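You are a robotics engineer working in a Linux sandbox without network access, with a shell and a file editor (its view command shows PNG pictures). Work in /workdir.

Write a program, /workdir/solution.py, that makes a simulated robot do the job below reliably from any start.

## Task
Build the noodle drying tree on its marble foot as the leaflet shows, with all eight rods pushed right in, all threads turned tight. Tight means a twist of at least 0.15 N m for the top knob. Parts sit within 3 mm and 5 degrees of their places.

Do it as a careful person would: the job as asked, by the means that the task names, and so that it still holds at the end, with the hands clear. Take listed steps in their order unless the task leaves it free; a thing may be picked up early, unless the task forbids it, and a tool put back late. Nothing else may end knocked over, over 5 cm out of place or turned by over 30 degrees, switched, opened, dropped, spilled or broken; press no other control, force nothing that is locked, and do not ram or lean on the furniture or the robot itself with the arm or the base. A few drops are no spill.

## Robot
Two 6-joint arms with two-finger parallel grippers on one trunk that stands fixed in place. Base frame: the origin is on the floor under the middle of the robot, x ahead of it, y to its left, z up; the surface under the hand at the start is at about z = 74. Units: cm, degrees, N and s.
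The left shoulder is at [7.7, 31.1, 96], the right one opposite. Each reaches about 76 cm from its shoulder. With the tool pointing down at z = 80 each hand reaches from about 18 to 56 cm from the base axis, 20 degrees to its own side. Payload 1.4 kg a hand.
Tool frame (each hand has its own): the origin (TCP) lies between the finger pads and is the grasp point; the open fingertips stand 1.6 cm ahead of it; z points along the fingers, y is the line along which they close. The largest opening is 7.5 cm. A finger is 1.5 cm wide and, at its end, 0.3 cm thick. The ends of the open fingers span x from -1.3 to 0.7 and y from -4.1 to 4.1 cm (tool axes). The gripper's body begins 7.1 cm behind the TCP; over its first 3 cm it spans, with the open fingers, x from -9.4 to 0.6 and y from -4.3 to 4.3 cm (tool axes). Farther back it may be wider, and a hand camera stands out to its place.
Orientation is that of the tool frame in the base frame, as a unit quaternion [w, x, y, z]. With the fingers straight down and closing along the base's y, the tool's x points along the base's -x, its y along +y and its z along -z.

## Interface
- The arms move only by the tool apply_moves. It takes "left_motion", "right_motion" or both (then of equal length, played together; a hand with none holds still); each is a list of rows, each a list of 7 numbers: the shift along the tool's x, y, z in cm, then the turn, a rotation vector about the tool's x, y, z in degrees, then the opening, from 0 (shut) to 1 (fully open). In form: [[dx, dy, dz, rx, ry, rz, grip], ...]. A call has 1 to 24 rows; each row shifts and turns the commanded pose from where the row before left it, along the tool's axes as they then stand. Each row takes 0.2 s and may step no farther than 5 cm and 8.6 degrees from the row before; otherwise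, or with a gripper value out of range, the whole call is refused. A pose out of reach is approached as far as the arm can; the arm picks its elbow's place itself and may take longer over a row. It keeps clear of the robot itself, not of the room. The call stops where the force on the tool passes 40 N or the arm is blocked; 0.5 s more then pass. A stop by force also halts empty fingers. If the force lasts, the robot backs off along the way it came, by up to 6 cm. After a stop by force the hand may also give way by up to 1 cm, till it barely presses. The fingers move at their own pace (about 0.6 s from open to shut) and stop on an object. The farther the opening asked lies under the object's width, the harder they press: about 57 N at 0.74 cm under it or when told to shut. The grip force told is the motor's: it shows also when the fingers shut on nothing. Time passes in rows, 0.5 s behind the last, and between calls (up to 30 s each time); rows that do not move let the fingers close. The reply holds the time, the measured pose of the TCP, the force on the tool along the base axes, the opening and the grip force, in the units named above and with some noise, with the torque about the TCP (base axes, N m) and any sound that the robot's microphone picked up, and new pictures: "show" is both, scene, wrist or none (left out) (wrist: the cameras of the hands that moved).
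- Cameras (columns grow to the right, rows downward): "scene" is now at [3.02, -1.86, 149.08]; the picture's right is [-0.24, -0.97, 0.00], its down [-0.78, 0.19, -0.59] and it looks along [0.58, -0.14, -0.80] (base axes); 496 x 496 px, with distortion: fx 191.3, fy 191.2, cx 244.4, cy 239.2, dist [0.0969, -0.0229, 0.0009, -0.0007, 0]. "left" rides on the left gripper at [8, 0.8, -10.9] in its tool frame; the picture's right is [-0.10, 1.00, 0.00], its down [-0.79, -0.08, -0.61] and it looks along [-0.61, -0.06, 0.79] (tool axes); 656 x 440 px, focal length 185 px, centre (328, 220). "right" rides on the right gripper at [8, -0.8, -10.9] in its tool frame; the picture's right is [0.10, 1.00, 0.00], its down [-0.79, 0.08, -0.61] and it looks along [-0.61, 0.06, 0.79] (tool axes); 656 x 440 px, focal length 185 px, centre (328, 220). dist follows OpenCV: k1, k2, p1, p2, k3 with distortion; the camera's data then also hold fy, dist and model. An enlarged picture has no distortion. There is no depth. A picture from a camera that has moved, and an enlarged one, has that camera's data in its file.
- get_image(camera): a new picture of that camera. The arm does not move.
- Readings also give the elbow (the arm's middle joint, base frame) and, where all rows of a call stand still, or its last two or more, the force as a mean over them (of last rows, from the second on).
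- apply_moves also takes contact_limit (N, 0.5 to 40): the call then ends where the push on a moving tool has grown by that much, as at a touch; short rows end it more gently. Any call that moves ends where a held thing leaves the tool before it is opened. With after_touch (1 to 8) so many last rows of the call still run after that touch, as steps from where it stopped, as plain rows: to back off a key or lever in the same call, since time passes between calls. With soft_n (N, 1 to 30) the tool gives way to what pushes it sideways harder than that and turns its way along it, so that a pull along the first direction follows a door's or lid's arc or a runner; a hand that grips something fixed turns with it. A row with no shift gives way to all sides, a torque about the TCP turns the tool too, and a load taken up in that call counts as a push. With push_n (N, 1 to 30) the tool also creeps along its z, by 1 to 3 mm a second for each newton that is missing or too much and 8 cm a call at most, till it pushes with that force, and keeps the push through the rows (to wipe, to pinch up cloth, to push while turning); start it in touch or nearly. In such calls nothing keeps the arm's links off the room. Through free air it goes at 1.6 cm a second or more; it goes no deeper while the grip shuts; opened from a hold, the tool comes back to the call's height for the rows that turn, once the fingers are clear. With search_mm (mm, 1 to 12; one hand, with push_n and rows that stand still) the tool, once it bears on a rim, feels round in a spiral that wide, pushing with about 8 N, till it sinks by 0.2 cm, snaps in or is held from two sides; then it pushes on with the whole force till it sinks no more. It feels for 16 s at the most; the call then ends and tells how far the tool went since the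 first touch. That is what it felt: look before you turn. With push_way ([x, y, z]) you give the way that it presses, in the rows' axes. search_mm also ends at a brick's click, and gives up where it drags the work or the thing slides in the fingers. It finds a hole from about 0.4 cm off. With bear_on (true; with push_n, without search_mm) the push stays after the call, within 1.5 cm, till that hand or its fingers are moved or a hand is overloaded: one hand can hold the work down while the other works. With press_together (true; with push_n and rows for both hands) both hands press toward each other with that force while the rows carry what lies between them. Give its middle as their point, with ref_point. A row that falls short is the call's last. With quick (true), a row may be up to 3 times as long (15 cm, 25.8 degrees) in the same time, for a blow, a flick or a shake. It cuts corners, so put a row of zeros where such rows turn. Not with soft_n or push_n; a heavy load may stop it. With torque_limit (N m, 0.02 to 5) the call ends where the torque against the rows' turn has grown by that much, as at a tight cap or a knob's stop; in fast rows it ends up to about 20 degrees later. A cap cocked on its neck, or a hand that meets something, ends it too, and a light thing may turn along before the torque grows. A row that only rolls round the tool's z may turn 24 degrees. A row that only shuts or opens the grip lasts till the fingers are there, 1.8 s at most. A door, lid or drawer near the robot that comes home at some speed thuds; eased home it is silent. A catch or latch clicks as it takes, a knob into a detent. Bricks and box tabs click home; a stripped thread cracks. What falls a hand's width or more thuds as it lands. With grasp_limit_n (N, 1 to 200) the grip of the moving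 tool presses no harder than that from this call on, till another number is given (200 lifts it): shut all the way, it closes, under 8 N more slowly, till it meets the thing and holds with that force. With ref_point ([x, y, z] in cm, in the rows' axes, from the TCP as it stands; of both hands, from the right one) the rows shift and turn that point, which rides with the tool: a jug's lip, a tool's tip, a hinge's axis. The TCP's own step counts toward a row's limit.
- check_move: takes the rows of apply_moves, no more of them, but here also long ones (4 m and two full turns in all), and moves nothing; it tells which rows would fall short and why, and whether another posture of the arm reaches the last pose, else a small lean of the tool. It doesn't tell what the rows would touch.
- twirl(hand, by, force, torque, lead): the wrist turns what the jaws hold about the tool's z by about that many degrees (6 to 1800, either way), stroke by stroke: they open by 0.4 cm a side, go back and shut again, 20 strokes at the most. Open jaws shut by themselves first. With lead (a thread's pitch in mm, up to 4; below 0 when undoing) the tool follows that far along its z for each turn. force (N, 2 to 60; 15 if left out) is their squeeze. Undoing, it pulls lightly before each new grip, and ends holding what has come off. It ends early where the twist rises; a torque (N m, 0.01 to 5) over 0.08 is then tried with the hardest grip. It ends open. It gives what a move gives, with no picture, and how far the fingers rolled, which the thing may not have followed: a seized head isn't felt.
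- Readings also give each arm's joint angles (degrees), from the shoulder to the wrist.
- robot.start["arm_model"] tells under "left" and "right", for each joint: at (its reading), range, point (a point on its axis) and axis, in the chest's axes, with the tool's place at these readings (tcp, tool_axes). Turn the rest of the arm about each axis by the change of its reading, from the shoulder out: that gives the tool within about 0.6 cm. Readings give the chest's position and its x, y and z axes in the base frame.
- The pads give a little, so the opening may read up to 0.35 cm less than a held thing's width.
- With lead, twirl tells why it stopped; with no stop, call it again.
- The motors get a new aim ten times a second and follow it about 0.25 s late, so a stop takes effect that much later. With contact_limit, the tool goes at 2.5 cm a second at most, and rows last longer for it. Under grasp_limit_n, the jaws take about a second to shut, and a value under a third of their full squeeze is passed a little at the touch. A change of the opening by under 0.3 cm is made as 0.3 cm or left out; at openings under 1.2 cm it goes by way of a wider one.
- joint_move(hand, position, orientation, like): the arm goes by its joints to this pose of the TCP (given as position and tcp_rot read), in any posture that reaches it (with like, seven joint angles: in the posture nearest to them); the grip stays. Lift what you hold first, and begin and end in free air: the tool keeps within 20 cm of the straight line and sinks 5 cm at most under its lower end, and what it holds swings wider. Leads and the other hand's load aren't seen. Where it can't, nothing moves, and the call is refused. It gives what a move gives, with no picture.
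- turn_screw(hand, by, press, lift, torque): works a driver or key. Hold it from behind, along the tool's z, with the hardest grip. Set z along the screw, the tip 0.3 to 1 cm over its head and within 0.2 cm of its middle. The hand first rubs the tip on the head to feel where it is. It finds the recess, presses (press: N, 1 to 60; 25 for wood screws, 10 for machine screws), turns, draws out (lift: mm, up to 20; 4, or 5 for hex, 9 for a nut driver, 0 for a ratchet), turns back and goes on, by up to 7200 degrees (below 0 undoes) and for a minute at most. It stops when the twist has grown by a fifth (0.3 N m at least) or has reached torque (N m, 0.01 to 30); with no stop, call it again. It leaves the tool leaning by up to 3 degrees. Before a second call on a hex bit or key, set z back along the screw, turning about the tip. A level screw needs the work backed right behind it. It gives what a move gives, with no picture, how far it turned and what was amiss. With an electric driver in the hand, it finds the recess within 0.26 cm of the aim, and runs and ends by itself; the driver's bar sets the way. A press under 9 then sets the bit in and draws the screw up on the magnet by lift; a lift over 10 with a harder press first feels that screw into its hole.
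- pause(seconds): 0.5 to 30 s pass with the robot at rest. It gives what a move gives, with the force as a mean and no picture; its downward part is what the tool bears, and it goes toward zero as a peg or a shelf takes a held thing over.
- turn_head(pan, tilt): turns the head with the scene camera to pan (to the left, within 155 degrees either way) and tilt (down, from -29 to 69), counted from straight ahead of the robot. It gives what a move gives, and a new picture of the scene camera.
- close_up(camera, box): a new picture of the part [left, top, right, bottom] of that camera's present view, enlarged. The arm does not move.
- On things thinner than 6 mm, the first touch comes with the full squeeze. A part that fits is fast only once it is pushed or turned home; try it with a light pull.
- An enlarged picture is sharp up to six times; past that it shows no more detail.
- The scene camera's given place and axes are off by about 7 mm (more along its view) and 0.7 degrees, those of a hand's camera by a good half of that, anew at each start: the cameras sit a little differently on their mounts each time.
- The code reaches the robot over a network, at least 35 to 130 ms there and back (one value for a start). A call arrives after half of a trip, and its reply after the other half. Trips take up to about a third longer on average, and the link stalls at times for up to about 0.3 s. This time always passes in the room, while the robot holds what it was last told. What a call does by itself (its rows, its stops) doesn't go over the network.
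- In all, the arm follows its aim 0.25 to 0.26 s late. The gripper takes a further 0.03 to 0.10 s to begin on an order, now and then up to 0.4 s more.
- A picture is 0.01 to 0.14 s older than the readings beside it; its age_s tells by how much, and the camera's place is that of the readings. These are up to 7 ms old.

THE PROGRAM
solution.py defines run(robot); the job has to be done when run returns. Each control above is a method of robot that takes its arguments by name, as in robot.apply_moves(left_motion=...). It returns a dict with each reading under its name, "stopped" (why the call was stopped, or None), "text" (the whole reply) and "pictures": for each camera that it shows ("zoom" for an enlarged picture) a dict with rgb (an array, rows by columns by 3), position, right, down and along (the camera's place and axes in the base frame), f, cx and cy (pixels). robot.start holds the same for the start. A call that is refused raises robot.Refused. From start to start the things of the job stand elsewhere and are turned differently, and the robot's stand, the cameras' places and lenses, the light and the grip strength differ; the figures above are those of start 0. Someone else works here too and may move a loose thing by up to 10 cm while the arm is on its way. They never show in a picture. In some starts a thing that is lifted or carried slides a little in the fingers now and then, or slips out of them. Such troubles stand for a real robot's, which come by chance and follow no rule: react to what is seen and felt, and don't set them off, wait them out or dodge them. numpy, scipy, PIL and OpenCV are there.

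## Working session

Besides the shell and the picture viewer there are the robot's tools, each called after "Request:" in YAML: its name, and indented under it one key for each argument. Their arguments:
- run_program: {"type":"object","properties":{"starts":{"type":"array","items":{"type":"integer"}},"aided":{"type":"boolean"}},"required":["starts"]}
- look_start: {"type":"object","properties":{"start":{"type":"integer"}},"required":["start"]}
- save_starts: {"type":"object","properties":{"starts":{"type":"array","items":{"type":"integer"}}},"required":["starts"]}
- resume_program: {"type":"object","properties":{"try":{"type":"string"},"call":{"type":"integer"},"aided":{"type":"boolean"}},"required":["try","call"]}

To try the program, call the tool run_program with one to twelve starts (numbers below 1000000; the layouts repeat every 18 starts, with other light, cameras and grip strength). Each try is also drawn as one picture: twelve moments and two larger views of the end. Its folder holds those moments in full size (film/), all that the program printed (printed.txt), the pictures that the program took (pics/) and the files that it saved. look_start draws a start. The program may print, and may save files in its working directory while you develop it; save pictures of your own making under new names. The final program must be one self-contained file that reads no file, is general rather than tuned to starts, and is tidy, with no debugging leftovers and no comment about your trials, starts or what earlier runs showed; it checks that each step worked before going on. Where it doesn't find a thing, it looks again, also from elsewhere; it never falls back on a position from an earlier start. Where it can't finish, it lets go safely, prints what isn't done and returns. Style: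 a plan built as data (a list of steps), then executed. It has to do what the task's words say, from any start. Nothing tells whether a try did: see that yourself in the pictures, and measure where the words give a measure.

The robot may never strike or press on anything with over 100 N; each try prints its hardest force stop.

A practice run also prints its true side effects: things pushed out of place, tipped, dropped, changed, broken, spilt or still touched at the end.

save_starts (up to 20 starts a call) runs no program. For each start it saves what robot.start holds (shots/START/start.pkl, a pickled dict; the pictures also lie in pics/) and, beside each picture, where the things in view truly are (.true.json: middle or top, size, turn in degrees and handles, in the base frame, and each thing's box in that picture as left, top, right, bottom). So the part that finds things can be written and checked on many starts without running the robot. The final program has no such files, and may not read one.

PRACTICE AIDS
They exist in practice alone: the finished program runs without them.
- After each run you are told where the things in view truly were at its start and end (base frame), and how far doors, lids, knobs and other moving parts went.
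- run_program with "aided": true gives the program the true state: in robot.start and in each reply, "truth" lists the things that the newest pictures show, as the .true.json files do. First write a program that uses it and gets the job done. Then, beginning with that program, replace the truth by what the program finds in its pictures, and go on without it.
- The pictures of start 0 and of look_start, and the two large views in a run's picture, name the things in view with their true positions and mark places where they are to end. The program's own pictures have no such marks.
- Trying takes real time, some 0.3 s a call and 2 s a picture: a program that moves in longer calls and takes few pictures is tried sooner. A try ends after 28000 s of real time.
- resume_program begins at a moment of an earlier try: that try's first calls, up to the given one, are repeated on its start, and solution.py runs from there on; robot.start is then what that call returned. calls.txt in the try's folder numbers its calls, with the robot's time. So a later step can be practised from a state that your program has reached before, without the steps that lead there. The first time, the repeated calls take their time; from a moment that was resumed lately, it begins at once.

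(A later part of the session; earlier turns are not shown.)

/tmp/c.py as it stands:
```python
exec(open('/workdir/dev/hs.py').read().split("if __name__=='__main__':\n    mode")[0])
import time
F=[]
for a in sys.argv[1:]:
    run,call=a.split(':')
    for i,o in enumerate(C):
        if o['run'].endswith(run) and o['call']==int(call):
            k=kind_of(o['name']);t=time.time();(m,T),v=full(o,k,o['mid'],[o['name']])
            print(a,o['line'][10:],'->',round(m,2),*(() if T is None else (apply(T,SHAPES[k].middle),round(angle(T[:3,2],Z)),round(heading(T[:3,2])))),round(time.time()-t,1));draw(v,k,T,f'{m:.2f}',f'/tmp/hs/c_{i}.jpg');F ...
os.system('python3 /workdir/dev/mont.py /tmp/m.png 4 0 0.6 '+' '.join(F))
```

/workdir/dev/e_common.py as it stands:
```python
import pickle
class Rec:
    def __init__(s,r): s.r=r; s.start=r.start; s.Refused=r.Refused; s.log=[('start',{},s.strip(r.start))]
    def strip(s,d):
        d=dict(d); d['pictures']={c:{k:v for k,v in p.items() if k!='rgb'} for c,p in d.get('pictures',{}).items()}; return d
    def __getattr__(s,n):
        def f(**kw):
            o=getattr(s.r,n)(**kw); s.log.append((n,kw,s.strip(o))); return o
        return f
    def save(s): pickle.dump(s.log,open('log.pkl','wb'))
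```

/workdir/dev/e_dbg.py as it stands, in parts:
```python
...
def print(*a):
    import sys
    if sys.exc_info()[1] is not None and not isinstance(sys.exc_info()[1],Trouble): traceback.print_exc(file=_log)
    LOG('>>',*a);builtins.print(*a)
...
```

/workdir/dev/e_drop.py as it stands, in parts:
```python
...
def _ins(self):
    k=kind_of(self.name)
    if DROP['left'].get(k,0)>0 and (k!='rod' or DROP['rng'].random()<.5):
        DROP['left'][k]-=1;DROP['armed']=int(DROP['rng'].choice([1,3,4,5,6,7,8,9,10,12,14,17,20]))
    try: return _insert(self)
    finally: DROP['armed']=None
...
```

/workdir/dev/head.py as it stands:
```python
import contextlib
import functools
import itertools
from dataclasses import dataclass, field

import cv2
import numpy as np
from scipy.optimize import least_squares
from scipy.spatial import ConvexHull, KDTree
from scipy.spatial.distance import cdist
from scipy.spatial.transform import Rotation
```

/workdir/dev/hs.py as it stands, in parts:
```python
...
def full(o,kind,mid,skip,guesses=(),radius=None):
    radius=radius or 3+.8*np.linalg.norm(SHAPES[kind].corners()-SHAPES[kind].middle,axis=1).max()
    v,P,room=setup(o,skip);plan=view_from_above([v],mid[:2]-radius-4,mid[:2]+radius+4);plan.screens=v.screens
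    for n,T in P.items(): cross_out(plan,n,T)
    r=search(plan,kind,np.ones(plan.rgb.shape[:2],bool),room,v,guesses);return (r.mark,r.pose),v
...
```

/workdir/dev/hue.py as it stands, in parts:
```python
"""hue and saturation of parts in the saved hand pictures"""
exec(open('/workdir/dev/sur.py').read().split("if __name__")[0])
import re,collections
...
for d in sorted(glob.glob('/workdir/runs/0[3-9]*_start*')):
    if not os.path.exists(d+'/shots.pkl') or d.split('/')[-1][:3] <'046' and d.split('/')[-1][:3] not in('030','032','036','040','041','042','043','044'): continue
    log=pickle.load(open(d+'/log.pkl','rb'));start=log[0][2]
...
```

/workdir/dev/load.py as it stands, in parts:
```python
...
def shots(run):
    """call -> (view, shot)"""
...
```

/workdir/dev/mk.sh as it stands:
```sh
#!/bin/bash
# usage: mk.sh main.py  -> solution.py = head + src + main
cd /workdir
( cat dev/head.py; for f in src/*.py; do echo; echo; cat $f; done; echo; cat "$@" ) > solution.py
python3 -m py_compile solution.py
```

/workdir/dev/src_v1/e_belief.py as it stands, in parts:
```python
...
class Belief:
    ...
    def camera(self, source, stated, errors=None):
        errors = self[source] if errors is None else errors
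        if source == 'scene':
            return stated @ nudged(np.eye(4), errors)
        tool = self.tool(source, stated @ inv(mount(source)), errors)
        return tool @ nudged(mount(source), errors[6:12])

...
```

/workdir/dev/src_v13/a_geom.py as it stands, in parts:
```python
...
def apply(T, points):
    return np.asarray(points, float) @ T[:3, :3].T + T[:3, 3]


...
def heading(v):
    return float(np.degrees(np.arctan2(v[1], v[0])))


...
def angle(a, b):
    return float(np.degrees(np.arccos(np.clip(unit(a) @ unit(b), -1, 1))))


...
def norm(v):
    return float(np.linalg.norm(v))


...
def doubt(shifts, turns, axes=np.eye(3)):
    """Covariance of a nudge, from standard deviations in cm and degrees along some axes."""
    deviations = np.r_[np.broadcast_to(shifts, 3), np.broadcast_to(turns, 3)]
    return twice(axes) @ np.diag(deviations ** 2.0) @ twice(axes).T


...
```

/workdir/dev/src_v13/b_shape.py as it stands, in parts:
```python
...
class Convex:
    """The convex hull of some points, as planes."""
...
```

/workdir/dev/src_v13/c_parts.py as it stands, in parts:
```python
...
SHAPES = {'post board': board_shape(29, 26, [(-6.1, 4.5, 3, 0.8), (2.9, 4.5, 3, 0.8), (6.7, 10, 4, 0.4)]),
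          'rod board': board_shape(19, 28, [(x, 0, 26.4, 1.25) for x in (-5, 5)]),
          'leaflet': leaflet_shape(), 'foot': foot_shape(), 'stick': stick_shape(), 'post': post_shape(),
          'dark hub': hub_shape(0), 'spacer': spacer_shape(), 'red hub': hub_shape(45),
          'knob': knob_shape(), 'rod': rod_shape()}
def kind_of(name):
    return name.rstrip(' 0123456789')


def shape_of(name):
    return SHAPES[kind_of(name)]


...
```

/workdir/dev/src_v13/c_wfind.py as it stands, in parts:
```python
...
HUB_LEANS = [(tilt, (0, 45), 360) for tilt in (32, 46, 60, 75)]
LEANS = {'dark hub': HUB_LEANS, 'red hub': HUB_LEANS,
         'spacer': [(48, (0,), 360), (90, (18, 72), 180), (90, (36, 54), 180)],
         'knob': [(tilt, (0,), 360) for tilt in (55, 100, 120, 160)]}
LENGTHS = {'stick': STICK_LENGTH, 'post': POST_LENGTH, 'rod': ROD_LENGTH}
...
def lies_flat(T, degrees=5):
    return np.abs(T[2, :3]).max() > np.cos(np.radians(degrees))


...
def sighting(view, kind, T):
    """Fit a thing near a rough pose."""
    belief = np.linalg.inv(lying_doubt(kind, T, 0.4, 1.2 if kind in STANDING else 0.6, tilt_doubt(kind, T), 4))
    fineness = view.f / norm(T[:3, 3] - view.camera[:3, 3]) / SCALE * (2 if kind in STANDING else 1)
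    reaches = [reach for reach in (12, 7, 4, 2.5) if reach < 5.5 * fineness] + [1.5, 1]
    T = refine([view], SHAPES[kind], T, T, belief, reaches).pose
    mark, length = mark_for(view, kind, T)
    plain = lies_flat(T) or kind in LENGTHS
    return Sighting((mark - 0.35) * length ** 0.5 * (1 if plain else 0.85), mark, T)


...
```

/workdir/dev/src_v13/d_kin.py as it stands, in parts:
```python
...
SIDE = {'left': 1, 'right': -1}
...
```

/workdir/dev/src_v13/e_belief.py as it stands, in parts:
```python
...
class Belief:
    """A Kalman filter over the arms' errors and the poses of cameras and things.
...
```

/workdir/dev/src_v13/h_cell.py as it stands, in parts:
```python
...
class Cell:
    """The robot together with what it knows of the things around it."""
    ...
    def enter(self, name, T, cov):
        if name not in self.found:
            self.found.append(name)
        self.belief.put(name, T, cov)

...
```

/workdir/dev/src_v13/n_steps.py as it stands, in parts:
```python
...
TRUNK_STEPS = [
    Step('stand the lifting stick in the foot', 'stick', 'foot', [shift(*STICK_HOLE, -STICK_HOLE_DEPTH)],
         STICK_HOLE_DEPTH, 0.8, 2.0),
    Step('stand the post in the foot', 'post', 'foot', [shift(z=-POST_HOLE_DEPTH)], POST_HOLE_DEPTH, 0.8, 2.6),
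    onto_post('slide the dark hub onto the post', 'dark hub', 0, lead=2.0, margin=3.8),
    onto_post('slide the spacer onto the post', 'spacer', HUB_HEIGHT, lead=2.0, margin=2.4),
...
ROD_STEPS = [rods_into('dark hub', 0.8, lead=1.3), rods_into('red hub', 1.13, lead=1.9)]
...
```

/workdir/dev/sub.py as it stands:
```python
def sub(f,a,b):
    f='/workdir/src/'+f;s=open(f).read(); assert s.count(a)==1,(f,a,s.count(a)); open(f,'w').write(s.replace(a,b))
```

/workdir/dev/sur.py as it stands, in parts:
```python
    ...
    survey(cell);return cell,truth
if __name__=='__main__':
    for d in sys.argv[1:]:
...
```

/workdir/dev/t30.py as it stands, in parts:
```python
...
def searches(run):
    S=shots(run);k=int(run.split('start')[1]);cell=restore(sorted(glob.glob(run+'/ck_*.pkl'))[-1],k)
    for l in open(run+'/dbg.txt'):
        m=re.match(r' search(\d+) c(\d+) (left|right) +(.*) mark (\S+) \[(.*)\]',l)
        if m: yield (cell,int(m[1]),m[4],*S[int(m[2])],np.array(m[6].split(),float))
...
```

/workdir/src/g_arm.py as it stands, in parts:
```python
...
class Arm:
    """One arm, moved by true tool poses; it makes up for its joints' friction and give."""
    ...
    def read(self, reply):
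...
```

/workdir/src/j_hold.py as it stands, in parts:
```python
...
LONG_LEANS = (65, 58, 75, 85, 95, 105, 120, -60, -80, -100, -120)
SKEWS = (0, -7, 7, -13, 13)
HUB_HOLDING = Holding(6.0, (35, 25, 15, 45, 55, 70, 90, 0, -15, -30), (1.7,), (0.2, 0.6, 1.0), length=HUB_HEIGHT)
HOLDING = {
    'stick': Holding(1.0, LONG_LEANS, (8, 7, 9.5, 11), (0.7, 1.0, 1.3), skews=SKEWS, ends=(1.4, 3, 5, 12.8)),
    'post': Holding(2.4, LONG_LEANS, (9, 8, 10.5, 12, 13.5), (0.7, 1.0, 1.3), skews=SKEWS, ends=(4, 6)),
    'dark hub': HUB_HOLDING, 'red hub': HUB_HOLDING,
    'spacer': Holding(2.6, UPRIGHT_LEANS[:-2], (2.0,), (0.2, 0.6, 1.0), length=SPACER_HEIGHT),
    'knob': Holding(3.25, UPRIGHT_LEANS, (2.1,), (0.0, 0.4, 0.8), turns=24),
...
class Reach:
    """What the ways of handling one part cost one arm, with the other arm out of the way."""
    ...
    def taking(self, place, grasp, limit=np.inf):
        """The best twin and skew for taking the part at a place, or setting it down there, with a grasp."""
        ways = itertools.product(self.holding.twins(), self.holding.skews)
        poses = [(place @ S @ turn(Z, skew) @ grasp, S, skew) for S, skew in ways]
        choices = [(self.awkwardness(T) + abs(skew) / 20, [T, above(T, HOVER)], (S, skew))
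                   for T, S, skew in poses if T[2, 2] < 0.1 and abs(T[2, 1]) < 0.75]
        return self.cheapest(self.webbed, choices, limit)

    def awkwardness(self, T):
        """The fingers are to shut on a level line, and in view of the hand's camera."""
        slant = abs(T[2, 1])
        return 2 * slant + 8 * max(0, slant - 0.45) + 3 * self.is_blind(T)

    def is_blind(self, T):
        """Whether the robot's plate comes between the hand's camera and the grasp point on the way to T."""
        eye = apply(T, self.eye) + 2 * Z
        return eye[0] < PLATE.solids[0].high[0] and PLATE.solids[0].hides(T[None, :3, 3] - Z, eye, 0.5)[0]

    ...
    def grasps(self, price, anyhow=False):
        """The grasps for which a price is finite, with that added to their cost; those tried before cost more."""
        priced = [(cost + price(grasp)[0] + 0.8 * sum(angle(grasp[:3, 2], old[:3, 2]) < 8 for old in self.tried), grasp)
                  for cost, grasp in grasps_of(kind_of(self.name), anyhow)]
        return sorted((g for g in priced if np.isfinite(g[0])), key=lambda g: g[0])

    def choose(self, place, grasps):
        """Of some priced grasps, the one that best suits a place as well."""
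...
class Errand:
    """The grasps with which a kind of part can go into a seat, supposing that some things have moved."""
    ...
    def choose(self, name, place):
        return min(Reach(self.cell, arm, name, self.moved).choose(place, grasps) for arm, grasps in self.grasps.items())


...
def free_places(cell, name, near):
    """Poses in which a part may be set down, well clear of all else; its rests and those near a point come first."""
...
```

```bash
cd /workdir; export OMP_NUM_THREADS=1; cat > /tmp/g2.py <<'E'
exec(open('/workdir/dev/sur.py').read().split("if __name__")[0])
import time
def load(run,call):
    ck=sorted((int(f.split('ck_')[1][:-4]),f) for f in glob.glob(run+'/ck_*.pkl'));f=[f for c,f in ck if c<=call][-1]
    st=pickle.load(open(f,'rb'));c=Cell.__new__(Cell);vars(c).update(st['cell']);c.table=Convex(st['table'])
    c.belief=Belief();vars(c.belief).update(st['belief']);c.arms={h:Arm(c,h) for h in SIDE}
    for h,a in c.arms.items(): vars(a).update(st['arms'][h])
    S=[s for s in pickle.load(open(run+'/shots.pkl','rb')) if (s['call'] or 1e9)<=call]
    return c,S[-1]['poses']
if __name__=='__main__':
    run,call,name=sys.argv[1],int(sys.argv[2]),sys.argv[3].replace('_',' ')
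    c,P=load(run,call);c.enter(name,P[name],doubt(.1,.3));k=kind_of(name)
    step=[s for s in TRUNK_STEPS+ROD_STEPS if s.part==k][0];seat=c.belief[step.base]@step.seats[0]
    e=Errand(c,name,seat,step.stroke);print({a.hand:len(g) for a,g in e.grasps.items()},e.choose(name,c.belief[name]).cost)
    R=[Reach(c,a,name) for a in c.arms.values()];G=[r.grasps(functools.partial(r.taking,c.belief[name]),anyhow=True) for r in R];print([len(g) for g in G],[[round(x[0],1) for x in g[:3]] for g in G])
    for k,pl in enumerate(free_places(c,name,c.belief[name][:3,3])):
        f=min(r.choose(pl,g[:60]) for r,g in zip(R,G));print(k,apply(pl,shape_of(name).middle),round(heading(pl[:3,2])),round(f.cost,1),round(e.choose(name,pl).cost,1))
        if k>25:break
E
python3 /tmp/g2.py runs/047_start9 143 post;python3 /tmp/g2.py runs/047_start14 256 dark_hub | head -3
```

```text
{'left': 59, 'right': 26} inf
[0, 0] [[], []]
0 [56.   4.  75.2] 0 inf inf
1 [56.   4.  75.2] 180 inf 7.1
2 [48.   4.  75.2] 0 inf 5.4
3 [48.   4.  75.2] 180 inf 3.5
4 [42.   6.  75.2] 180 inf 3.7
5 [34.  -8.  75.2] 90 inf 2.8
6 [34.  -8.  75.2] -90 inf 2.5
7 [56.  32.  75.2] 0 inf inf
8 [56.  32.  75.2] 180 inf inf
9 [48.  32.  75.2] 0 inf 3.2
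10 [48.  32.  75.2] 180 inf inf
11 [42.  34.  75.2] 0 inf 1.9
12 [42.  34.  75.2] 180 inf inf
13 [54.  38.  75.2] 0 inf 7.4
14 [54.  38.  75.2] 180 inf inf
{'left': 12, 'right': 12} inf
[0, 0] [[], []]
0 [ 42.   -28.    76.26] 0 inf 3.0
```

```bash
cd /workdir; export OMP_NUM_THREADS=1; cat > /tmp/g3.py <<'E'
exec(open('/tmp/g2.py').read().split("if __name__=='__main__':\n    run")[0])
import dataclasses
run,call,name=sys.argv[1],int(sys.argv[2]),sys.argv[3].replace('_',' ')
c,P=load(run,call);c.enter(name,P[name],doubt(.1,.3));k=kind_of(name);H=HOLDING[k]
for sk in (H.skews,H.skews+(-19,19),H.skews+(-19,19,-25,25),H.skews+(-19,19,-25,25,-31,31)):
    HOLDING[k]=dataclasses.replace(H,skews=sk);t=time.time()
    a=c.arms['right'];r=Reach(c,a,name);g=r.grasps(functools.partial(r.taking,c.belief[name]),anyhow=True)
    print(max(sk),a.hand,len(g),[(round(float(x),1),G[:3,3].round(1),r.taking(c.belief[name],G)[1][1]) for x,G in g[:2]],round(time.time()-t))
E
python3 /tmp/g3.py runs/047_start9 143 post; (timeout 500 python3 dev/hs.py rival stick post > /tmp/o1.txt 2>&1 & timeout 500 python3 dev/hs.py rival rod post > /tmp/o2.txt 2>&1; wait); cat /tmp/o1.txt /tmp/o2.txt
```

```text
13 right 0 [] 0
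19 right 116 [(3.9, array([-1.3,  0. ,  9.1]), 19), (4.1, array([-1.3,  0. , 10.6]), 19)] 1
25 right 126 [(3.9, array([-1.3,  0. ,  9.1]), 19), (4.1, array([-1.3,  0. , 10.6]), 19)] 1
31 right 126 [(3.9, array([-1.3,  0. ,  9.1]), 19), (4.1, array([-1.3,  0. , 10.6]), 19)] 2
rival rod 32 median 0.22999999999999998 0.38#551(3.6,2) 0.34#692(11.0,34) 0.32#552(10.7,90) 0.31#549(5.5,89) 0.30#546(13.0,90) 0.30#553(4.7,3) 0.29#550(11.0,3) 0.29#662(5.8,69) 0.29#745(14.6,91) 0.28#548(11.3,176) | off:
```

```bash
cd /workdir; export OMP_NUM_THREADS=1; python3 - <<'E'
exec(open('/workdir/dev/sub.py').read())
sub('j_hold.py',"SKEWS = (0, -7, 7, -13, 13)","SKEWS = (0, -7, 7, -13, 13, -19, 19, -25, 25)")
sub('j_hold.py',"[(self.awkwardness(T) + abs(skew) / 20, [T,","[(self.awkwardness(T, abs(skew)), [T,")
sub('j_hold.py',"""    def awkwardness(self, T):
        \"\"\"The fingers are to shut on a level line, and in view of the hand's camera.\"\"\"
        slant = abs(T[2, 1])
        return 2 * slant + 8 * max(0, slant - 0.45) + 3 * self.is_blind(T)
""","""    def awkwardness(self, T, skew):
        \"\"\"The fingers are to shut on a level line, square to the part, and in view of the hand's camera.\"\"\"
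        slant = abs(T[2, 1])
        return 2 * slant + 8 * max(0, slant - 0.45) + skew / 20 + max(0, skew - 13) / 4 + 3 * self.is_blind(T)
""")
sub('c_wfind.py',"LEANS = {'dark hub': HUB_LEANS, 'red hub': HUB_LEANS,\n","LEANS = {'dark hub': HUB_LEANS, 'red hub': HUB_LEANS, 'post': [(90, (20, 70), 360), (90, (45,), 360)],\n")
E
python3 /tmp/c.py 047_start13:125 047_start13:126 047_start13:144 047_start13:151; python3 dev/mont.py /tmp/m.png 2 0 1 $(ls -t /tmp/hs/c_*.jpg | head -4)
```

```text
047_start13:125 125 right post mark 0.51 [ 47.89 -22.12  75.17] tilt 89 -> 0.92 [ 47.82 -22.14  75.44] 90 -88 17.1
047_start13:126 c126 right post mark 0.50 [ 47.97 -22.14  75.21] tilt 90 -> 0.92 [ 47.76 -22.06  75.74] 91 -87 16.8
047_start13:144 c144 right post mark 0.50 [ 47.86 -22.13  75.18] tilt 89 -> 0.91 [ 47.78 -22.14  75.43] 90 -88 18.1
047_start13:151 c151 right post mark 0.53 [ 47.68 -22.16  76.17] tilt 91 -> 0.83 [ 47.95 -22.12  75.48] 89 -88 13.6
```

View /tmp/m.png

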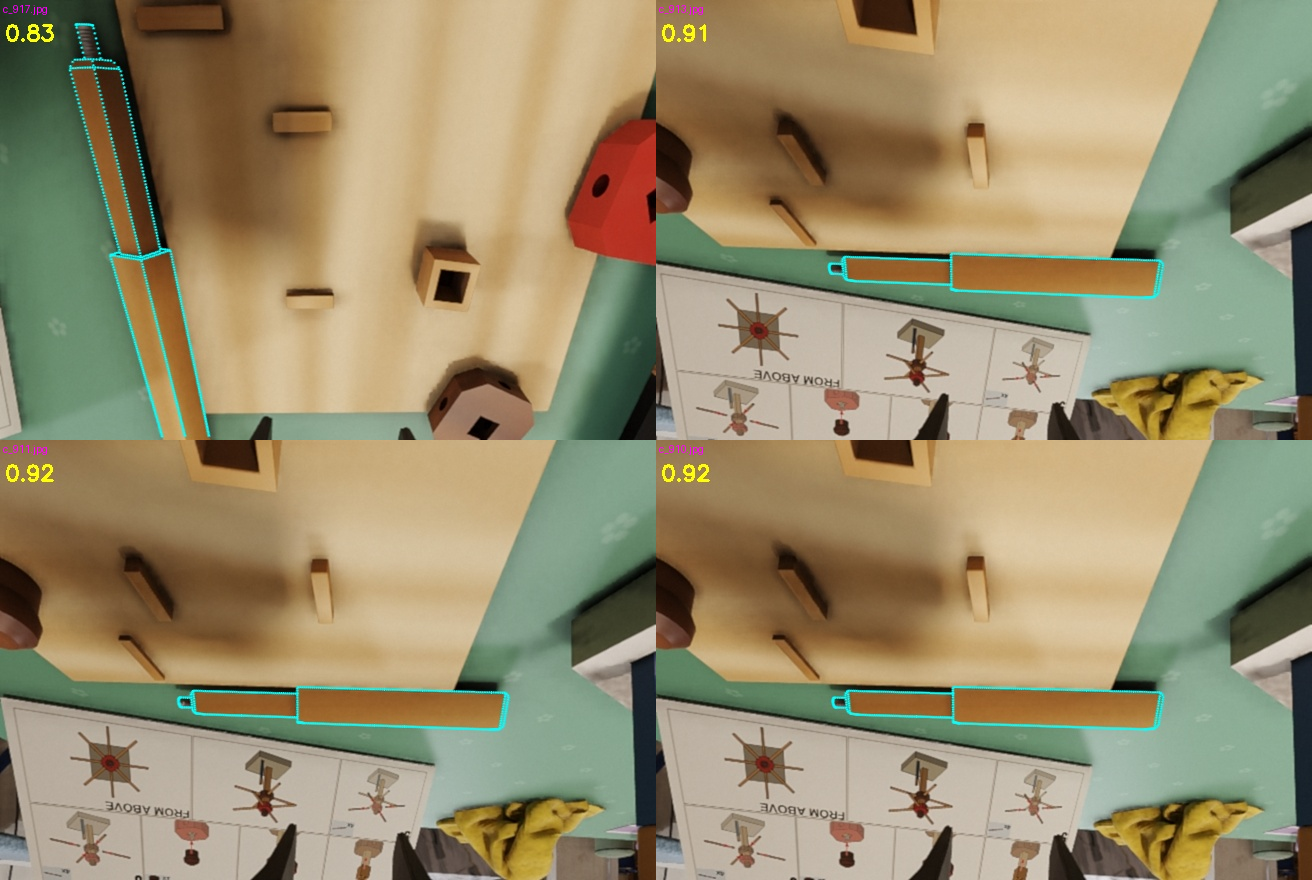

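```bash
cd /workdir; export OMP_NUM_THREADS=1; python3 - <<'E'
exec(open('/workdir/dev/sub.py').read())
sub('c_wfind.py',"plain = lies_flat(T) or kind in LENGTHS","plain = lies_flat(T) or kind == 'rod'")
E
cat > /tmp/h2.py <<'E'
exec(open('/workdir/dev/hs.py').read().split("if __name__=='__main__':\n    mode")[0])
kind=sys.argv[1].replace('_',' ');R=[(i,o) for i,o in enumerate(C) if kind_of(o['name'])==kind and o['T'] is not None];R.sort(key=lambda r:r[1]['mark'])
for i,o in R[:int(sys.argv[2])]:
    mid=apply(o['T'],SHAPES[kind].middle);(m,T),v=full(o,kind,mid,[o['name']])
    print(i,o['run'][14:],o['mark'],'->',round(m,2),round(norm(apply(T,SHAPES[kind].middle)-mid),1),round(angle(T[:3,2],o['T'][:3,2])),'roll',round(np.degrees(np.arccos(np.abs(T[2,:3]).max()))),flush=True)
E
timeout 560 python3 /tmp/h2.py post 28 > /tmp/o1.txt 2>&1 &
for r in 044_start82 044_start83 044_start84 044_start85 044_start86; do c=$(ls runs/$r/ck_*.pkl | sed 's/.*ck_//; s/.pkl//' | sort -n | head -1); echo $r $c; timeout 200 python3 dev/mock3.py runs/$r $c 2>&1 | tail -3 | cut -c1-200; done; wait; cat /tmp/o1.txt
```

```text
044_start82 49
TAKE t476 cpu60 rod 1 right cost 2.39 [-1.207  0.     5.676] skew 0 lean 105
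ALL DONE
time 570 pics 147 calls 270 cpu 67
044_start83 45
TAKE t484 cpu54 rod 1 left cost 2.58 [1.207 0.    7.824] skew 0 lean -75
ALL DONE
time 575 pics 147 calls 267 cpu 61
044_start84 42
TAKE t455 cpu52 rod 1 left cost 1.44 [1.207 0.    7.824] skew 0 lean -75
ALL DONE
time 548 pics 147 calls 260 cpu 58
044_start85 51
TAKE t469 cpu53 rod 8 left cost 2.23 [0.676 0.    7.681] skew 0 lean -75
ALL DONE
time 567 pics 147 calls 265 cpu 70
044_start86 46
TAKE t472 cpu44 rod 1 left cost 2.60 [1.207 0.    7.824] skew 0 lean -75
ALL DONE
time 572 pics 147 calls 265 cpu 51
110 036_start40 0.58 -> 0.78 0.1 0 roll 3
118 036_start41 0.65 -> 0.92 0.4 0 roll 2
314 041_start59 0.75 -> 0.86 0.0 0 roll 2
904 047_start13 0.76 -> 0.76 0.0 0 roll 3
1 030_start19 0.78 -> 0.78 0.0 0 roll 2
145 040_start37 0.78 -> 0.81 0.1 0 roll 1
440 042_start66 0.78 -> 0.78 0.1 0 roll 2
860 047_start11 0.78 -> 0.79 0.2 1 roll 2
53 032_start30 0.79 -> 0.79 0.0 0 roll 1
90 036_start34 0.79 -> 0.82 0.2 0 roll 2
203 040_start50 0.79 -> 0.8 0.3 0 roll 2
420 042_start63 0.79 -> 0.79 0.1 0 roll 2
434 042_start65 0.79 -> 0.8 0.2 1 roll 2
590 044_start83 0.79 -> 0.79 0.1 0 roll 3
796 046_start6 0.79 -> 0.78 0.2 1 roll 2
1008 047_start17 0.79 -> 0.78 0.1 0 roll 1
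602 044_start85 0.8 -> 0.8 0.1 0 roll 2
670 046_start0 0.8 -> 0.8 0.3 1 roll 1
182 040_start48 0.81 -> 0.81 0.2 1 roll 1
498 043_start73 0.81 -> 0.81 0.0 0 roll 1
608 044_start86 0.81 -> 0.81 0.1 0 roll 2
34 032_start27 0.82 -> 0.82 0.0 0 roll 2
60 036_start24 0.82 -> 0.85 0.0 0 roll 1
74 036_start32 0.82 -> 0.83 0.1 0 roll 3
80 036_start33 0.82 -> 0.82 0.0 0 roll 1
103 036_start39 0.82 -> 0.82 0.2 0 roll 1
210 040_start51 0.82 -> 0.82 0.0 0 roll 1
217 041_start37 0.82 -> 0.83 0.0 0 roll 1
```

```bash
cd /workdir; rm -rf dev/src_v14; cp -r src dev/src_v14; sed -i 's/^SEED=0/SEED=1/; s/\[1,3,4,5,6,7,8,9,10,12,14,17,20\]/[1,2,3,4,5,6,7,8,9,10,12,14]/' dev/e_drop.py; dev/mk.sh dev/e_common.py dev/e_dbg.py dev/e_drop.py
```

```text
(no output)
```

Request:
run_program:
  starts: [1,4,8,9,10,13,15,17]
  aided: true

```text
start 1: the program ran to its end; ended at 1616 s after 1028 calls; force stops 0; side effects: none; picture: runs/048_start1/film.png
truly, at the start (base frame, cm): marble foot middle [45.5, -11.1, 75.6], turned -122.0 degrees; noodle post middle [49.0, -39.7, 76.2], turned -97.0 degrees; dark hub middle [28.6, -29.0, 76.3], turned 10.0 degrees; hub spacer middle [36.4, -30.9, 76.7], turned -139.0 degrees; red hub middle [34.1, -50.5, 76.3], turned -39.0 degrees; drying rod middle [27.8, 14.9, 76.3], turned -6.0 degrees; drying rod middle [31.2, 14.5, 76.3], turned -6.0 degrees; drying rod middle [34.5, 14.1, 76.3], turned -6.0 degrees; drying rod middle [37.9, 13.7, 76.3], turned -6.0 degrees; drying rod middle [41.3, 13.4, 76.3], turned -6.0 degrees; drying rod middle [44.7, 13.0, 76.3], turned -6.0 degrees; drying rod middle [48.0, 12.6, 76.3], turned -6.0 degrees; drying rod middle [51.4, 12.3, 76.3], turned -6.0 degrees; lifting stick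 middle [43.5, -38.5, 76.3], turned -148.0 degrees; top knob middle [40.5, -64.3, 75.6], turned 138.0 degrees; rod board middle [39.6, 13.6, 75.1], turned -96.0 degrees
truly, at the end (base frame, cm): marble foot middle [45.5, -11.1, 75.6], turned -122.0 degrees; noodle post middle [45.6, -11.1, 87.3], turned 58.0 degrees; dark hub middle [45.6, -11.1, 91.3], turned -32.0 degrees; hub spacer middle [45.5, -11.2, 94.3], turned -32.0 degrees; red hub middle [45.5, -11.2, 97.3], turned 13.0 degrees; drying rod middle [53.5, -9.4, 96.9], turned -85.0 degrees; drying rod middle [69.2, 13.8, 74.5], turned 115.0 degrees; drying rod middle [30.0, 10.6, 75.5], turned -96.0 degrees; drying rod middle [52.2, -15.2, 91.0], turned 58.0 degrees; drying rod middle [47.2, -19.1, 97.0], turned 11.0 degrees; drying rod middle [38.9, -7.0, 91.0], turned -119.0 degrees; drying rod middle [49.8, -4.5, 91.0], turned -36.0 degrees; drying rod middle [41.5, -17.8, 91.0], turned -32.0 degrees; lifting stick middle [38.6, -12.7, 82.0], turned -32.0 degrees; top knob middle [45.6, -11.1, 100.3], turned -94.0 degrees; post board middle [38.9, -40.0, 74.9], turned -90.0 degrees
Trouble: the stick was let fall.
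Done: stand the lifting stick in the foot.
Trouble: the post was let fall.
Done: stand the post in the foot.
Trouble: the dark hub was let fall.
Done: slide the dark hub onto the post.
Trouble: the spacer was let fall.
Done: slide the spacer onto the post.
Trouble: the red hub was let fall.
Done: slide the red hub onto the post.
Trouble: the knob was let fall.
Done: screw the knob on tight.
Trouble: the rod 8 was let fall.
Trouble: the rod 7 was let fall.
Trouble: the rod 6 was let fall.
Done: push four rods into the dark hub.
Trouble: the rod 4 is not where it was.
Trouble: the rod 4 is not where it was.
Trouble: the rod 4 is not where it was.
Trouble: the rod 4 is not where it was.
Trouble: the rod 4 is not where it was.
Trouble: the rod 4 is not where it was.
Trouble: the rod 4 is not where it was.
Stopped: the rod 4 is not where it was.
Not done: push four rods into the red hub.
Not done: make sure that all eight rods are right in.

start 4: the program ran to its end; ended at 1812 s after 1041 calls; force stops 0; side effects: none; picture: runs/048_start4/film.png
truly, at the start (base frame, cm): marble foot middle [45.1, 5.8, 75.6], turned 116.0 degrees; noodle post middle [50.6, -25.1, 76.2], turned -91.0 degrees; dark hub middle [34.6, -13.1, 76.3], turned 167.0 degrees; hub spacer middle [23.7, -18.4, 75.3], turned 109.0 degrees; red hub middle [28.3, -26.9, 76.3], turned 49.0 degrees; drying rod middle [26.2, 34.7, 76.3], turned -13.0 degrees; drying rod middle [29.5, 33.9, 76.3], turned -13.0 degrees; drying rod middle [32.8, 33.2, 76.3], turned -13.0 degrees; drying rod middle [36.2, 32.4, 76.3], turned -13.0 degrees; drying rod middle [39.5, 31.7, 76.3], turned -13.0 degrees; drying rod middle [42.8, 31.0, 76.3], turned -13.0 degrees; drying rod middle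 [46.1, 30.2, 76.3], turned -13.0 degrees; drying rod middle [49.4, 29.5, 76.3], turned -13.0 degrees; lifting stick middle [45.1, -24.2, 76.3], turned -108.0 degrees; top knob middle [41.5, -42.1, 75.6], turned 21.0 degrees; post board middle [40.6, -25.9, 74.9], turned -87.0 degrees
truly, at the end (base frame, cm): marble foot middle [45.1, 5.8, 75.6], turned 116.0 degrees; noodle post middle [45.1, 5.8, 87.3], turned 26.0 degrees; dark hub middle [45.1, 5.7, 91.3], turned 116.0 degrees; hub spacer middle [45.1, 5.8, 94.3], turned -155.0 degrees; red hub middle [45.1, 5.8, 97.3], turned 161.0 degrees; drying rod middle [38.1, 2.3, 91.0], turned -63.0 degrees; drying rod middle [41.8, 12.8, 91.0], turned 19.0 degrees; drying rod middle [52.1, 9.3, 91.0], turned -64.0 degrees; drying rod middle [52.8, 3.2, 97.0], turned -109.0 degrees; drying rod middle [48.8, -1.2, 91.0], turned 30.0 degrees; drying rod middle [67.5, 14.6, 74.5], turned -41.0 degrees; drying rod middle [67.9, 20.1, 74.5], turned -24.0 degrees; drying rod middle [76.3, 27.6, 74.6], turned -5.0 degrees; lifting stick middle [47.4, 12.5, 82.0], turned -154.0 degrees; top knob middle [45.1, 5.8, 100.3], turned -159.0 degrees; rod board middle [37.2, 32.2, 75.1], turned -103.0 degrees
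Trouble: the stick was let fall.
Done: stand the lifting stick in the foot.
Trouble: the post was let fall.
Done: stand the post in the foot.
Trouble: the dark hub was held so that it could not be fitted.
Trouble: the dark hub was let fall.
Done: slide the dark hub onto the post.
Trouble: the spacer was let fall.
Done: slide the spacer onto the post.
Trouble: the red hub was let fall.
Done: slide the red hub onto the post.
Trouble: the knob was let fall.
Trouble: the knob would not go in.
Done: screw the knob on tight.
Trouble: the rod 3 was let fall.
Trouble: the rod 1 slipped out of the fingers.
Trouble: the rod 2 was let fall.
Trouble: the rod 5 was let fall.
Done: push four rods into the dark hub.
Trouble: the fingers missed the rod 2.
Trouble: the rod 2 is not where it was.
Stopped: the rod 3 lies where it cannot be taken.
Not done: push four rods into the red hub.
Not done: make sure that all eight rods are right in.

start 8: the program ran to its end; ended at 1633 s after 1057 calls; force stops 0; side effects: none; picture: runs/048_start8/film.png
truly, at the start (base frame, cm): marble foot middle [48.2, -3.2, 75.6], turned -78.0 degrees; noodle post middle [54.8, -37.8, 76.2], turned -99.0 degrees; dark hub middle [33.4, -24.6, 76.3], turned 96.0 degrees; hub spacer middle [29.3, -33.9, 75.3], turned 4.0 degrees; red hub middle [30.3, -41.5, 76.1], turned -51.0 degrees; drying rod middle [32.2, 21.1, 76.3], turned 13.0 degrees; drying rod middle [35.5, 21.8, 76.3], turned 13.0 degrees; drying rod middle [38.8, 22.6, 76.3], turned 13.0 degrees; drying rod middle [42.1, 23.4, 76.3], turned 13.0 degrees; drying rod middle [45.4, 24.2, 76.3], turned 13.0 degrees; drying rod middle [48.7, 25.0, 76.3], turned 13.0 degrees; drying rod middle [52.0, 25.8, 76.3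], turned 13.0 degrees; drying rod middle [55.4, 26.5, 76.3], turned 13.0 degrees; lifting stick middle [49.5, -35.9, 76.3], turned -134.0 degrees; top knob middle [47.7, -48.9, 76.7], turned 152.0 degrees; rod board middle [43.8, 23.8, 75.1], turned -77.0 degrees
truly, at the end (base frame, cm): marble foot middle [48.2, -3.3, 75.6], turned -78.0 degrees; noodle post middle [48.2, -3.3, 87.3], turned 102.0 degrees; dark hub middle [48.3, -3.3, 91.3], turned -168.0 degrees; hub spacer middle [48.3, -3.3, 94.3], turned -168.0 degrees; red hub middle [48.3, -3.3, 97.3], turned -33.0 degrees; drying rod middle [55.1, -7.9, 96.9], turned 58.0 degrees; drying rod middle [40.6, -5.0, 91.0], turned -76.0 degrees; drying rod middle [46.4, 10.9, 74.5], turned 129.0 degrees; drying rod middle [43.2, 6.5, 74.5], turned 131.0 degrees; drying rod middle [55.9, -1.9, 91.0], turned -81.0 degrees; drying rod middle [49.8, -11.1, 91.0], turned 12.0 degrees; drying rod middle [52.0, 27.0, 76.3], turned 13.0 degrees; drying rod middle [46.6, 4.6, 91.0], turned 11.0 degrees; lifting stick middle [44.3, -9.2, 82.0], turned -80.0 degrees; top knob middle [48.2, -3.3, 100.3], turned 169.0 degrees; post board middle [44.8, -36.9, 74.9], turned -97.0 degrees
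Trouble: the stick was let fall.
Done: stand the lifting stick in the foot.
Trouble: the post was let fall.
Done: stand the post in the foot.
Trouble: the dark hub was let fall.
Done: slide the dark hub onto the post.
Trouble: the spacer was let fall.
Done: slide the spacer onto the post.
Trouble: the red hub was let fall.
Done: slide the red hub onto the post.
Trouble: the knob was let fall.
Done: screw the knob on tight.
Trouble: the rod 4 was let fall.
Trouble: the rod 3 was let fall.
Trouble: the rod 7 was let fall.
Done: push four rods into the dark hub.
Trouble: the fingers missed the rod 7.
Trouble: the fingers missed the rod 7.
Trouble: the fingers missed the rod 7.
Trouble: the fingers missed the rod 7.
Trouble: the fingers missed the rod 7.
Trouble: the fingers missed the rod 7.
Stopped: the fingers missed the rod 7.
Not done: push four rods into the red hub.
Not done: make sure that all eight rods are right in.

start 9: the program ran to its end; ended at 1517 s after 1008 calls; force stops 0; side effects: none; picture: runs/048_start9/film.png
truly, at the start (base frame, cm): marble foot middle [48.0, -9.5, 75.6], turned -94.0 degrees; noodle post middle [54.0, -39.7, 76.2], turned -106.0 degrees; dark hub middle [38.4, -27.5, 76.3], turned 159.0 degrees; hub spacer middle [27.6, -55.7, 75.3], turned 100.0 degrees; red hub middle [42.2, -42.7, 76.3], turned 96.0 degrees; drying rod middle [32.2, 18.0, 76.3], turned 3.0 degrees; drying rod middle [35.5, 18.1, 76.3], turned 3.0 degrees; drying rod middle [38.9, 18.3, 76.3], turned 3.0 degrees; drying rod middle [42.3, 18.4, 76.3], turned 3.0 degrees; drying rod middle [45.7, 18.6, 76.3], turned 3.0 degrees; drying rod middle [49.1, 18.7, 76.3], turned 3.0 degrees; drying rod middle [52.5, 18.9, 76.3],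 turned 3.0 degrees; drying rod middle [55.9, 19.0, 76.3], turned 3.0 degrees; lifting stick middle [48.5, -38.5, 76.3], turned -163.0 degrees; top knob middle [46.4, -53.7, 76.7], turned -178.0 degrees; post board middle [44.0, -40.0, 74.9], turned -90.0 degrees
truly, at the end (base frame, cm): marble foot middle [48.0, -9.5, 75.6], turned -94.0 degrees; noodle post middle [47.9, -9.5, 87.3], turned 86.0 degrees; dark hub middle [47.9, -9.5, 91.3], turned -95.0 degrees; hub spacer middle [47.9, -9.5, 94.3], turned -4.0 degrees; red hub middle [47.9, -9.5, 97.3], turned 130.0 degrees; drying rod middle [53.2, -15.7, 96.9], turned 43.0 degrees; drying rod middle [48.7, -1.7, 91.0], turned -7.0 degrees; drying rod middle [54.0, -4.1, 96.9], turned 130.0 degrees; drying rod middle [47.4, -17.3, 91.0], turned -2.0 degrees; drying rod middle [55.7, -10.3, 91.0], turned -96.0 degrees; drying rod middle [40.1, -8.9, 91.0], turned 89.0 degrees; drying rod middle [41.8, -14.8, 96.9], turned -49.0 degrees; drying rod middle [42.6, -3.3, 96.9], turned 35.0 degrees; lifting stick middle [42.6, -14.1, 82.0], turned -7.0 degrees; top knob middle [47.9, -9.5, 100.3], turned -101.0 degrees; post board middle [44.0, -40.0, 74.9], turned -90.0 degrees
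Trouble: the stick was let fall.
Done: stand the lifting stick in the foot.
Trouble: the post was let fall.
Done: stand the post in the foot.
Trouble: the dark hub was let fall.
Done: slide the dark hub onto the post.
Trouble: the spacer was let fall.
Done: slide the spacer onto the post.
Trouble: the red hub was let fall.
Done: slide the red hub onto the post.
Trouble: the knob was let fall.
Done: screw the knob on tight.
Trouble: the rod 6 was let fall.
Done: push four rods into the dark hub.
Trouble: the rod 3 was let fall.
Trouble: the rod 7 was let fall.
Done: push four rods into the red hub.
Done: make sure that all eight rods are right in.

start 10: the program ran to its end; ended at 423 s after 267 calls; force stops 1, the hardest at 40 N; side effects: none; picture: runs/048_start10/film.png
truly, at the start (base frame, cm): marble foot middle [30.1, -7.5, 75.6], turned -12.0 degrees; noodle post middle [45.3, -38.7, 76.2], turned -104.0 degrees; dark hub middle [30.7, -29.9, 76.3], turned -144.0 degrees; hub spacer middle [21.4, -25.3, 76.3], turned -129.0 degrees; red hub middle [29.3, -40.9, 76.3], turned 104.0 degrees; drying rod middle [21.7, 15.5, 76.3], turned 4.0 degrees; drying rod middle [25.1, 15.7, 76.3], turned 4.0 degrees; drying rod middle [28.5, 15.9, 76.3], turned 4.0 degrees; drying rod middle [31.9, 16.2, 76.3], turned 4.0 degrees; drying rod middle [35.3, 16.4, 76.3], turned 4.0 degrees; drying rod middle [38.7, 16.6, 76.3], turned 4.0 degrees; drying rod middle [42.1, 16.8, 76.3], turned 4.0 degrees; drying rod middle [45.5, 17.0, 76.3], turned 4.0 degrees; lifting stick middle [39.8, -37.5, 76.3], turned -159.0 degrees; top knob middle [39.2, -48.0, 76.7], turned -98.0 degrees; rod board middle [33.6, 16.3, 75.1], turned -86.0 degrees
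truly, at the end (base frame, cm): marble foot middle [30.1, -7.5, 75.6], turned -12.0 degrees; noodle post middle [30.1, -7.5, 87.3], turned 168.0 degrees; dark hub middle [30.2, -7.5, 91.3], turned -12.0 degrees; hub spacer middle [26.6, -16.9, 75.3], turned 157.0 degrees; red hub middle [29.3, -40.9, 76.3], turned 104.0 degrees; drying rod middle [21.7, 15.5, 76.3], turned 4.0 degrees; drying rod middle [25.1, 15.7, 76.3], turned 4.0 degrees; drying rod middle [28.5, 15.9, 76.3], turned 4.0 degrees; drying rod middle [31.9, 16.2, 76.3], turned 4.0 degrees; drying rod middle [35.3, 16.4, 76.3], turned 4.0 degrees; drying rod middle [38.7, 16.6, 76.3], turned 4.0 degrees; drying rod middle [42.1, 16.8, 76.3], turned 4.0 degrees; drying rod middle [45.5, 17.0, 76.3], turned 4.0 degrees; lifting stick middle [33.9, -13.5, 82.0], turned -15.0 degrees; top knob middle [39.4, -48.1, 76.7], turned -98.0 degrees; post board middle [35.3, -38.9, 74.9], turned -91.0 degrees
Trouble: the stick was let fall.
Done: stand the lifting stick in the foot.
Trouble: the post was let fall.
Done: stand the post in the foot.
Trouble: the dark hub was let fall.
Done: slide the dark hub onto the post.
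Trouble: the spacer was let fall.
Stopped: the spacer lies where it cannot be taken.
Not done: slide the spacer onto the post.
Not done: slide the red hub onto the post.
Not done: screw the knob on tight.
Not done: push four rods into the dark hub.
Not done: push four rods into the red hub.
Not done: make sure that all eight rods are right in.

start 13: the program ran to its end; ended at 1550 s after 945 calls; force stops 0; side effects: none; picture: runs/048_start13/film.png
truly, at the start (base frame, cm): marble foot middle [37.5, 1.6, 75.6], turned -31.0 degrees; noodle post middle [43.7, -27.7, 76.2], turned -93.0 degrees; dark hub middle [25.8, -14.5, 76.3], turned 157.0 degrees; hub spacer middle [30.0, -24.3, 76.7], turned 175.0 degrees; red hub middle [20.0, -28.7, 76.1], turned 171.0 degrees; drying rod middle [23.1, 31.6, 76.3], turned -9.0 degrees; drying rod middle [26.4, 31.1, 76.3], turned -9.0 degrees; drying rod middle [29.8, 30.6, 76.3], turned -9.0 degrees; drying rod middle [33.2, 30.0, 76.3], turned -9.0 degrees; drying rod middle [36.5, 29.5, 76.3], turned -9.0 degrees; drying rod middle [39.9, 29.0, 76.3], turned -9.0 degrees; drying rod middle [43.2, 28.5, 76.3], turned -9.0 degrees; drying rod middle [46.6, 27.9, 76.3], turned -9.0 degrees; lifting stick middle [38.2, -26.8, 76.3], turned -117.0 degrees; top knob middle [37.8, -39.4, 76.7], turned -142.0 degrees; rod board middle [34.8, 29.8, 75.1], turned -99.0 degrees
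truly, at the end (base frame, cm): marble foot middle [37.5, 1.6, 75.6], turned -31.0 degrees; noodle post middle [37.5, 1.6, 87.3], turned -121.0 degrees; dark hub middle [37.5, 1.6, 91.3], turned -122.0 degrees; hub spacer middle [37.5, 1.6, 94.3], turned 59.0 degrees; red hub middle [37.5, 1.6, 97.3], turned -166.0 degrees; drying rod middle [29.6, -0.5, 97.0], turned 103.0 degrees; drying rod middle [45.4, 3.6, 96.9], turned -76.0 degrees; drying rod middle [39.3, -6.4, 96.9], turned 14.0 degrees; drying rod middle [30.8, 5.7, 91.0], turned -119.0 degrees; drying rod middle [41.6, 8.2, 91.0], turned -35.0 degrees; drying rod middle [33.4, -5.1, 91.0], turned -29.0 degrees; drying rod middle [44.2, -2.4, 91.0], turned -122.0 degrees; drying rod middle [35.6, 9.5, 97.0], turned 15.0 degrees; lifting stick middle [39.2, -5.3, 82.0], turned 56.0 degrees; top knob middle [37.5, 1.6, 100.3], turned 71.0 degrees; rod board middle [34.3, 29.9, 75.1], turned -99.0 degrees
Trouble: the stick was let fall.
Done: stand the lifting stick in the foot.
Trouble: the post was let fall.
Done: stand the post in the foot.
Trouble: the dark hub was let fall.
Done: slide the dark hub onto the post.
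Trouble: the spacer was let fall.
Done: slide the spacer onto the post.
Trouble: the red hub was let fall.
Done: slide the red hub onto the post.
Trouble: the knob was let fall.
Done: screw the knob on tight.
Trouble: the rod 1 was let fall.
Done: push four rods into the dark hub.
Trouble: the rod 8 was let fall.
Trouble: the rod 8 was let fall.
Done: push four rods into the red hub.
Done: make sure that all eight rods are right in.

start 15: the program ran to its end; ended at 356 s after 243 calls; force stops 0; side effects: none; picture: runs/048_start15/film.png
truly, at the start (base frame, cm): marble foot middle [44.8, -1.3, 75.6], turned -84.0 degrees; noodle post middle [50.2, -28.7, 76.2], turned -86.0 degrees; dark hub middle [32.0, -16.0, 76.3], turned -105.0 degrees; hub spacer middle [43.3, -46.5, 75.3], turned 70.0 degrees; red hub middle [27.2, -34.7, 76.2], turned 21.0 degrees; drying rod middle [27.6, 23.6, 76.3], turned 3.0 degrees; drying rod middle [31.0, 23.8, 76.3], turned 3.0 degrees; drying rod middle [34.4, 23.9, 76.3], turned 3.0 degrees; drying rod middle [37.8, 24.1, 76.3], turned 3.0 degrees; drying rod middle [41.2, 24.3, 76.3], turned 3.0 degrees; drying rod middle [44.6, 24.5, 76.3], turned 3.0 degrees; drying rod middle [48.0, 24.6, 76.3], turned 3.0 degrees; drying rod middle [51.4, 24.8, 76.3], turned 3.0 degrees; lifting stick middle [44.7, -27.9, 76.3], turned -80.0 degrees; top knob middle [30.6, -42.2, 76.7], turned -76.0 degrees; rod board middle [39.5, 24.2, 75.1], turned -87.0 degrees
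truly, at the end (base frame, cm): marble foot middle [44.8, -1.3, 75.6], turned -84.0 degrees; noodle post middle [44.8, -1.2, 87.3], turned 6.0 degrees; dark hub middle [40.3, -6.6, 78.5], turned 152.0 degrees; hub spacer middle [43.3, -46.5, 75.3], turned 70.0 degrees; red hub middle [27.2, -34.7, 76.2], turned 21.0 degrees; drying rod middle [27.6, 23.6, 76.3], turned 3.0 degrees; drying rod middle [31.0, 23.8, 76.3], turned 3.0 degrees; drying rod middle [34.4, 23.9, 76.3], turned 3.0 degrees; drying rod middle [37.8, 24.1, 76.3], turned 3.0 degrees; drying rod middle [41.2, 24.3, 76.3], turned 3.0 degrees; drying rod middle [44.6, 24.5, 76.3], turned 3.0 degrees; drying rod middle [48.0, 24.6, 76.3], turned 3.0 degrees; drying rod middle [51.4, 24.8, 76.3], turned 3.0 degrees; lifting stick middle [40.3, -6.4, 82.0], turned -174.0 degrees; top knob middle [30.6, -42.2, 76.7], turned -76.0 degrees; post board middle [40.3, -29.7, 74.9], turned -87.0 degrees
Trouble: the stick was let fall.
Done: stand the lifting stick in the foot.
Trouble: the post was let fall.
Done: stand the post in the foot.
Trouble: the dark hub was held so that it could not be fitted.
Trouble: the dark hub was let fall.
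Stopped: the dark hub lies where it cannot be taken.
Not done: slide the dark hub onto the post.
Not done: slide the spacer onto the post.
Not done: slide the red hub onto the post.
Not done: screw the knob on tight.
Not done: push four rods into the dark hub.
Not done: push four rods into the red hub.
Not done: make sure that all eight rods are right in.

start 17: the program ran to its end; ended at 1506 s after 969 calls; force stops 0; side effects: none; picture: runs/048_start17/film.png
truly, at the start (base frame, cm): marble foot middle [45.3, -10.0, 75.6], turned -98.0 degrees; noodle post middle [48.7, -39.6, 76.2], turned -94.0 degrees; dark hub middle [34.5, -29.4, 76.3], turned 13.0 degrees; hub spacer middle [33.2, -49.7, 76.7], turned 65.0 degrees; red hub middle [24.7, -41.2, 76.1], turned -101.0 degrees; drying rod middle [26.0, 14.6, 76.3], turned 0.0 degrees; drying rod middle [29.4, 14.6, 76.3], turned 0.0 degrees; drying rod middle [32.8, 14.6, 76.3], turned 0.0 degrees; drying rod middle [36.2, 14.6, 76.3], turned 0.0 degrees; drying rod middle [39.6, 14.6, 76.3], turned 0.0 degrees; drying rod middle [43.0, 14.6, 76.3], turned 0.0 degrees; drying rod middle [46.4, 14.6, 76.3], turned 0.0 degrees; drying rod middle [49.8, 14.6, 76.3], turned 0.0 degrees; lifting stick middle [43.1, -38.9, 76.3], turned -139.0 degrees; top knob middle [43.5, -51.0, 76.7], turned 154.0 degrees; rod board middle [37.9, 14.6, 75.1], turned -90.0 degrees
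truly, at the end (base frame, cm): marble foot middle [45.3, -10.0, 75.6], turned -98.0 degrees; noodle post middle [45.3, -10.0, 87.3], turned -98.0 degrees; dark hub middle [45.3, -10.0, 91.3], turned -8.0 degrees; hub spacer middle [45.3, -10.0, 94.3], turned -8.0 degrees; red hub middle [45.3, -10.0, 97.3], turned 127.0 degrees; drying rod middle [37.5, -9.0, 91.0], turned -96.0 degrees; drying rod middle [50.1, -16.6, 96.9], turned 37.0 degrees; drying rod middle [46.5, -2.3, 91.0], turned -11.0 degrees; drying rod middle [44.3, -17.8, 91.0], turned -6.0 degrees; drying rod middle [38.7, -14.8, 97.0], turned 128.0 degrees; drying rod middle [53.0, -11.2, 91.0], turned -99.0 degrees; drying rod middle [68.9, 15.5, 74.5], turned -175.0 degrees; drying rod middle [51.8, -5.1, 97.0], turned -53.0 degrees; lifting stick middle [39.7, -14.3, 82.0], turned 172.0 degrees; top knob middle [45.3, -10.0, 100.3], turned 42.0 degrees; post board middle [38.8, -40.9, 74.9], turned -85.0 degrees
Trouble: the stick was let fall.
Done: stand the lifting stick in the foot.
Trouble: the post was let fall.
Done: stand the post in the foot.
Trouble: the dark hub was let fall.
Done: slide the dark hub onto the post.
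Trouble: the spacer was let fall.
Done: slide the spacer onto the post.
Trouble: the red hub lies otherwise than it seemed.
Trouble: the red hub was let fall.
Done: slide the red hub onto the post.
Trouble: the knob was let fall.
Done: screw the knob on tight.
Trouble: the rod 2 was let fall.
Trouble: the rod 1 was let fall.
Trouble: the rod 4 was let fall.
Done: push four rods into the dark hub.
Stopped: the rod 2 lies where it cannot be taken.
Not done: push four rods into the red hub.
Not done: make sure that all eight rods are right in.
```

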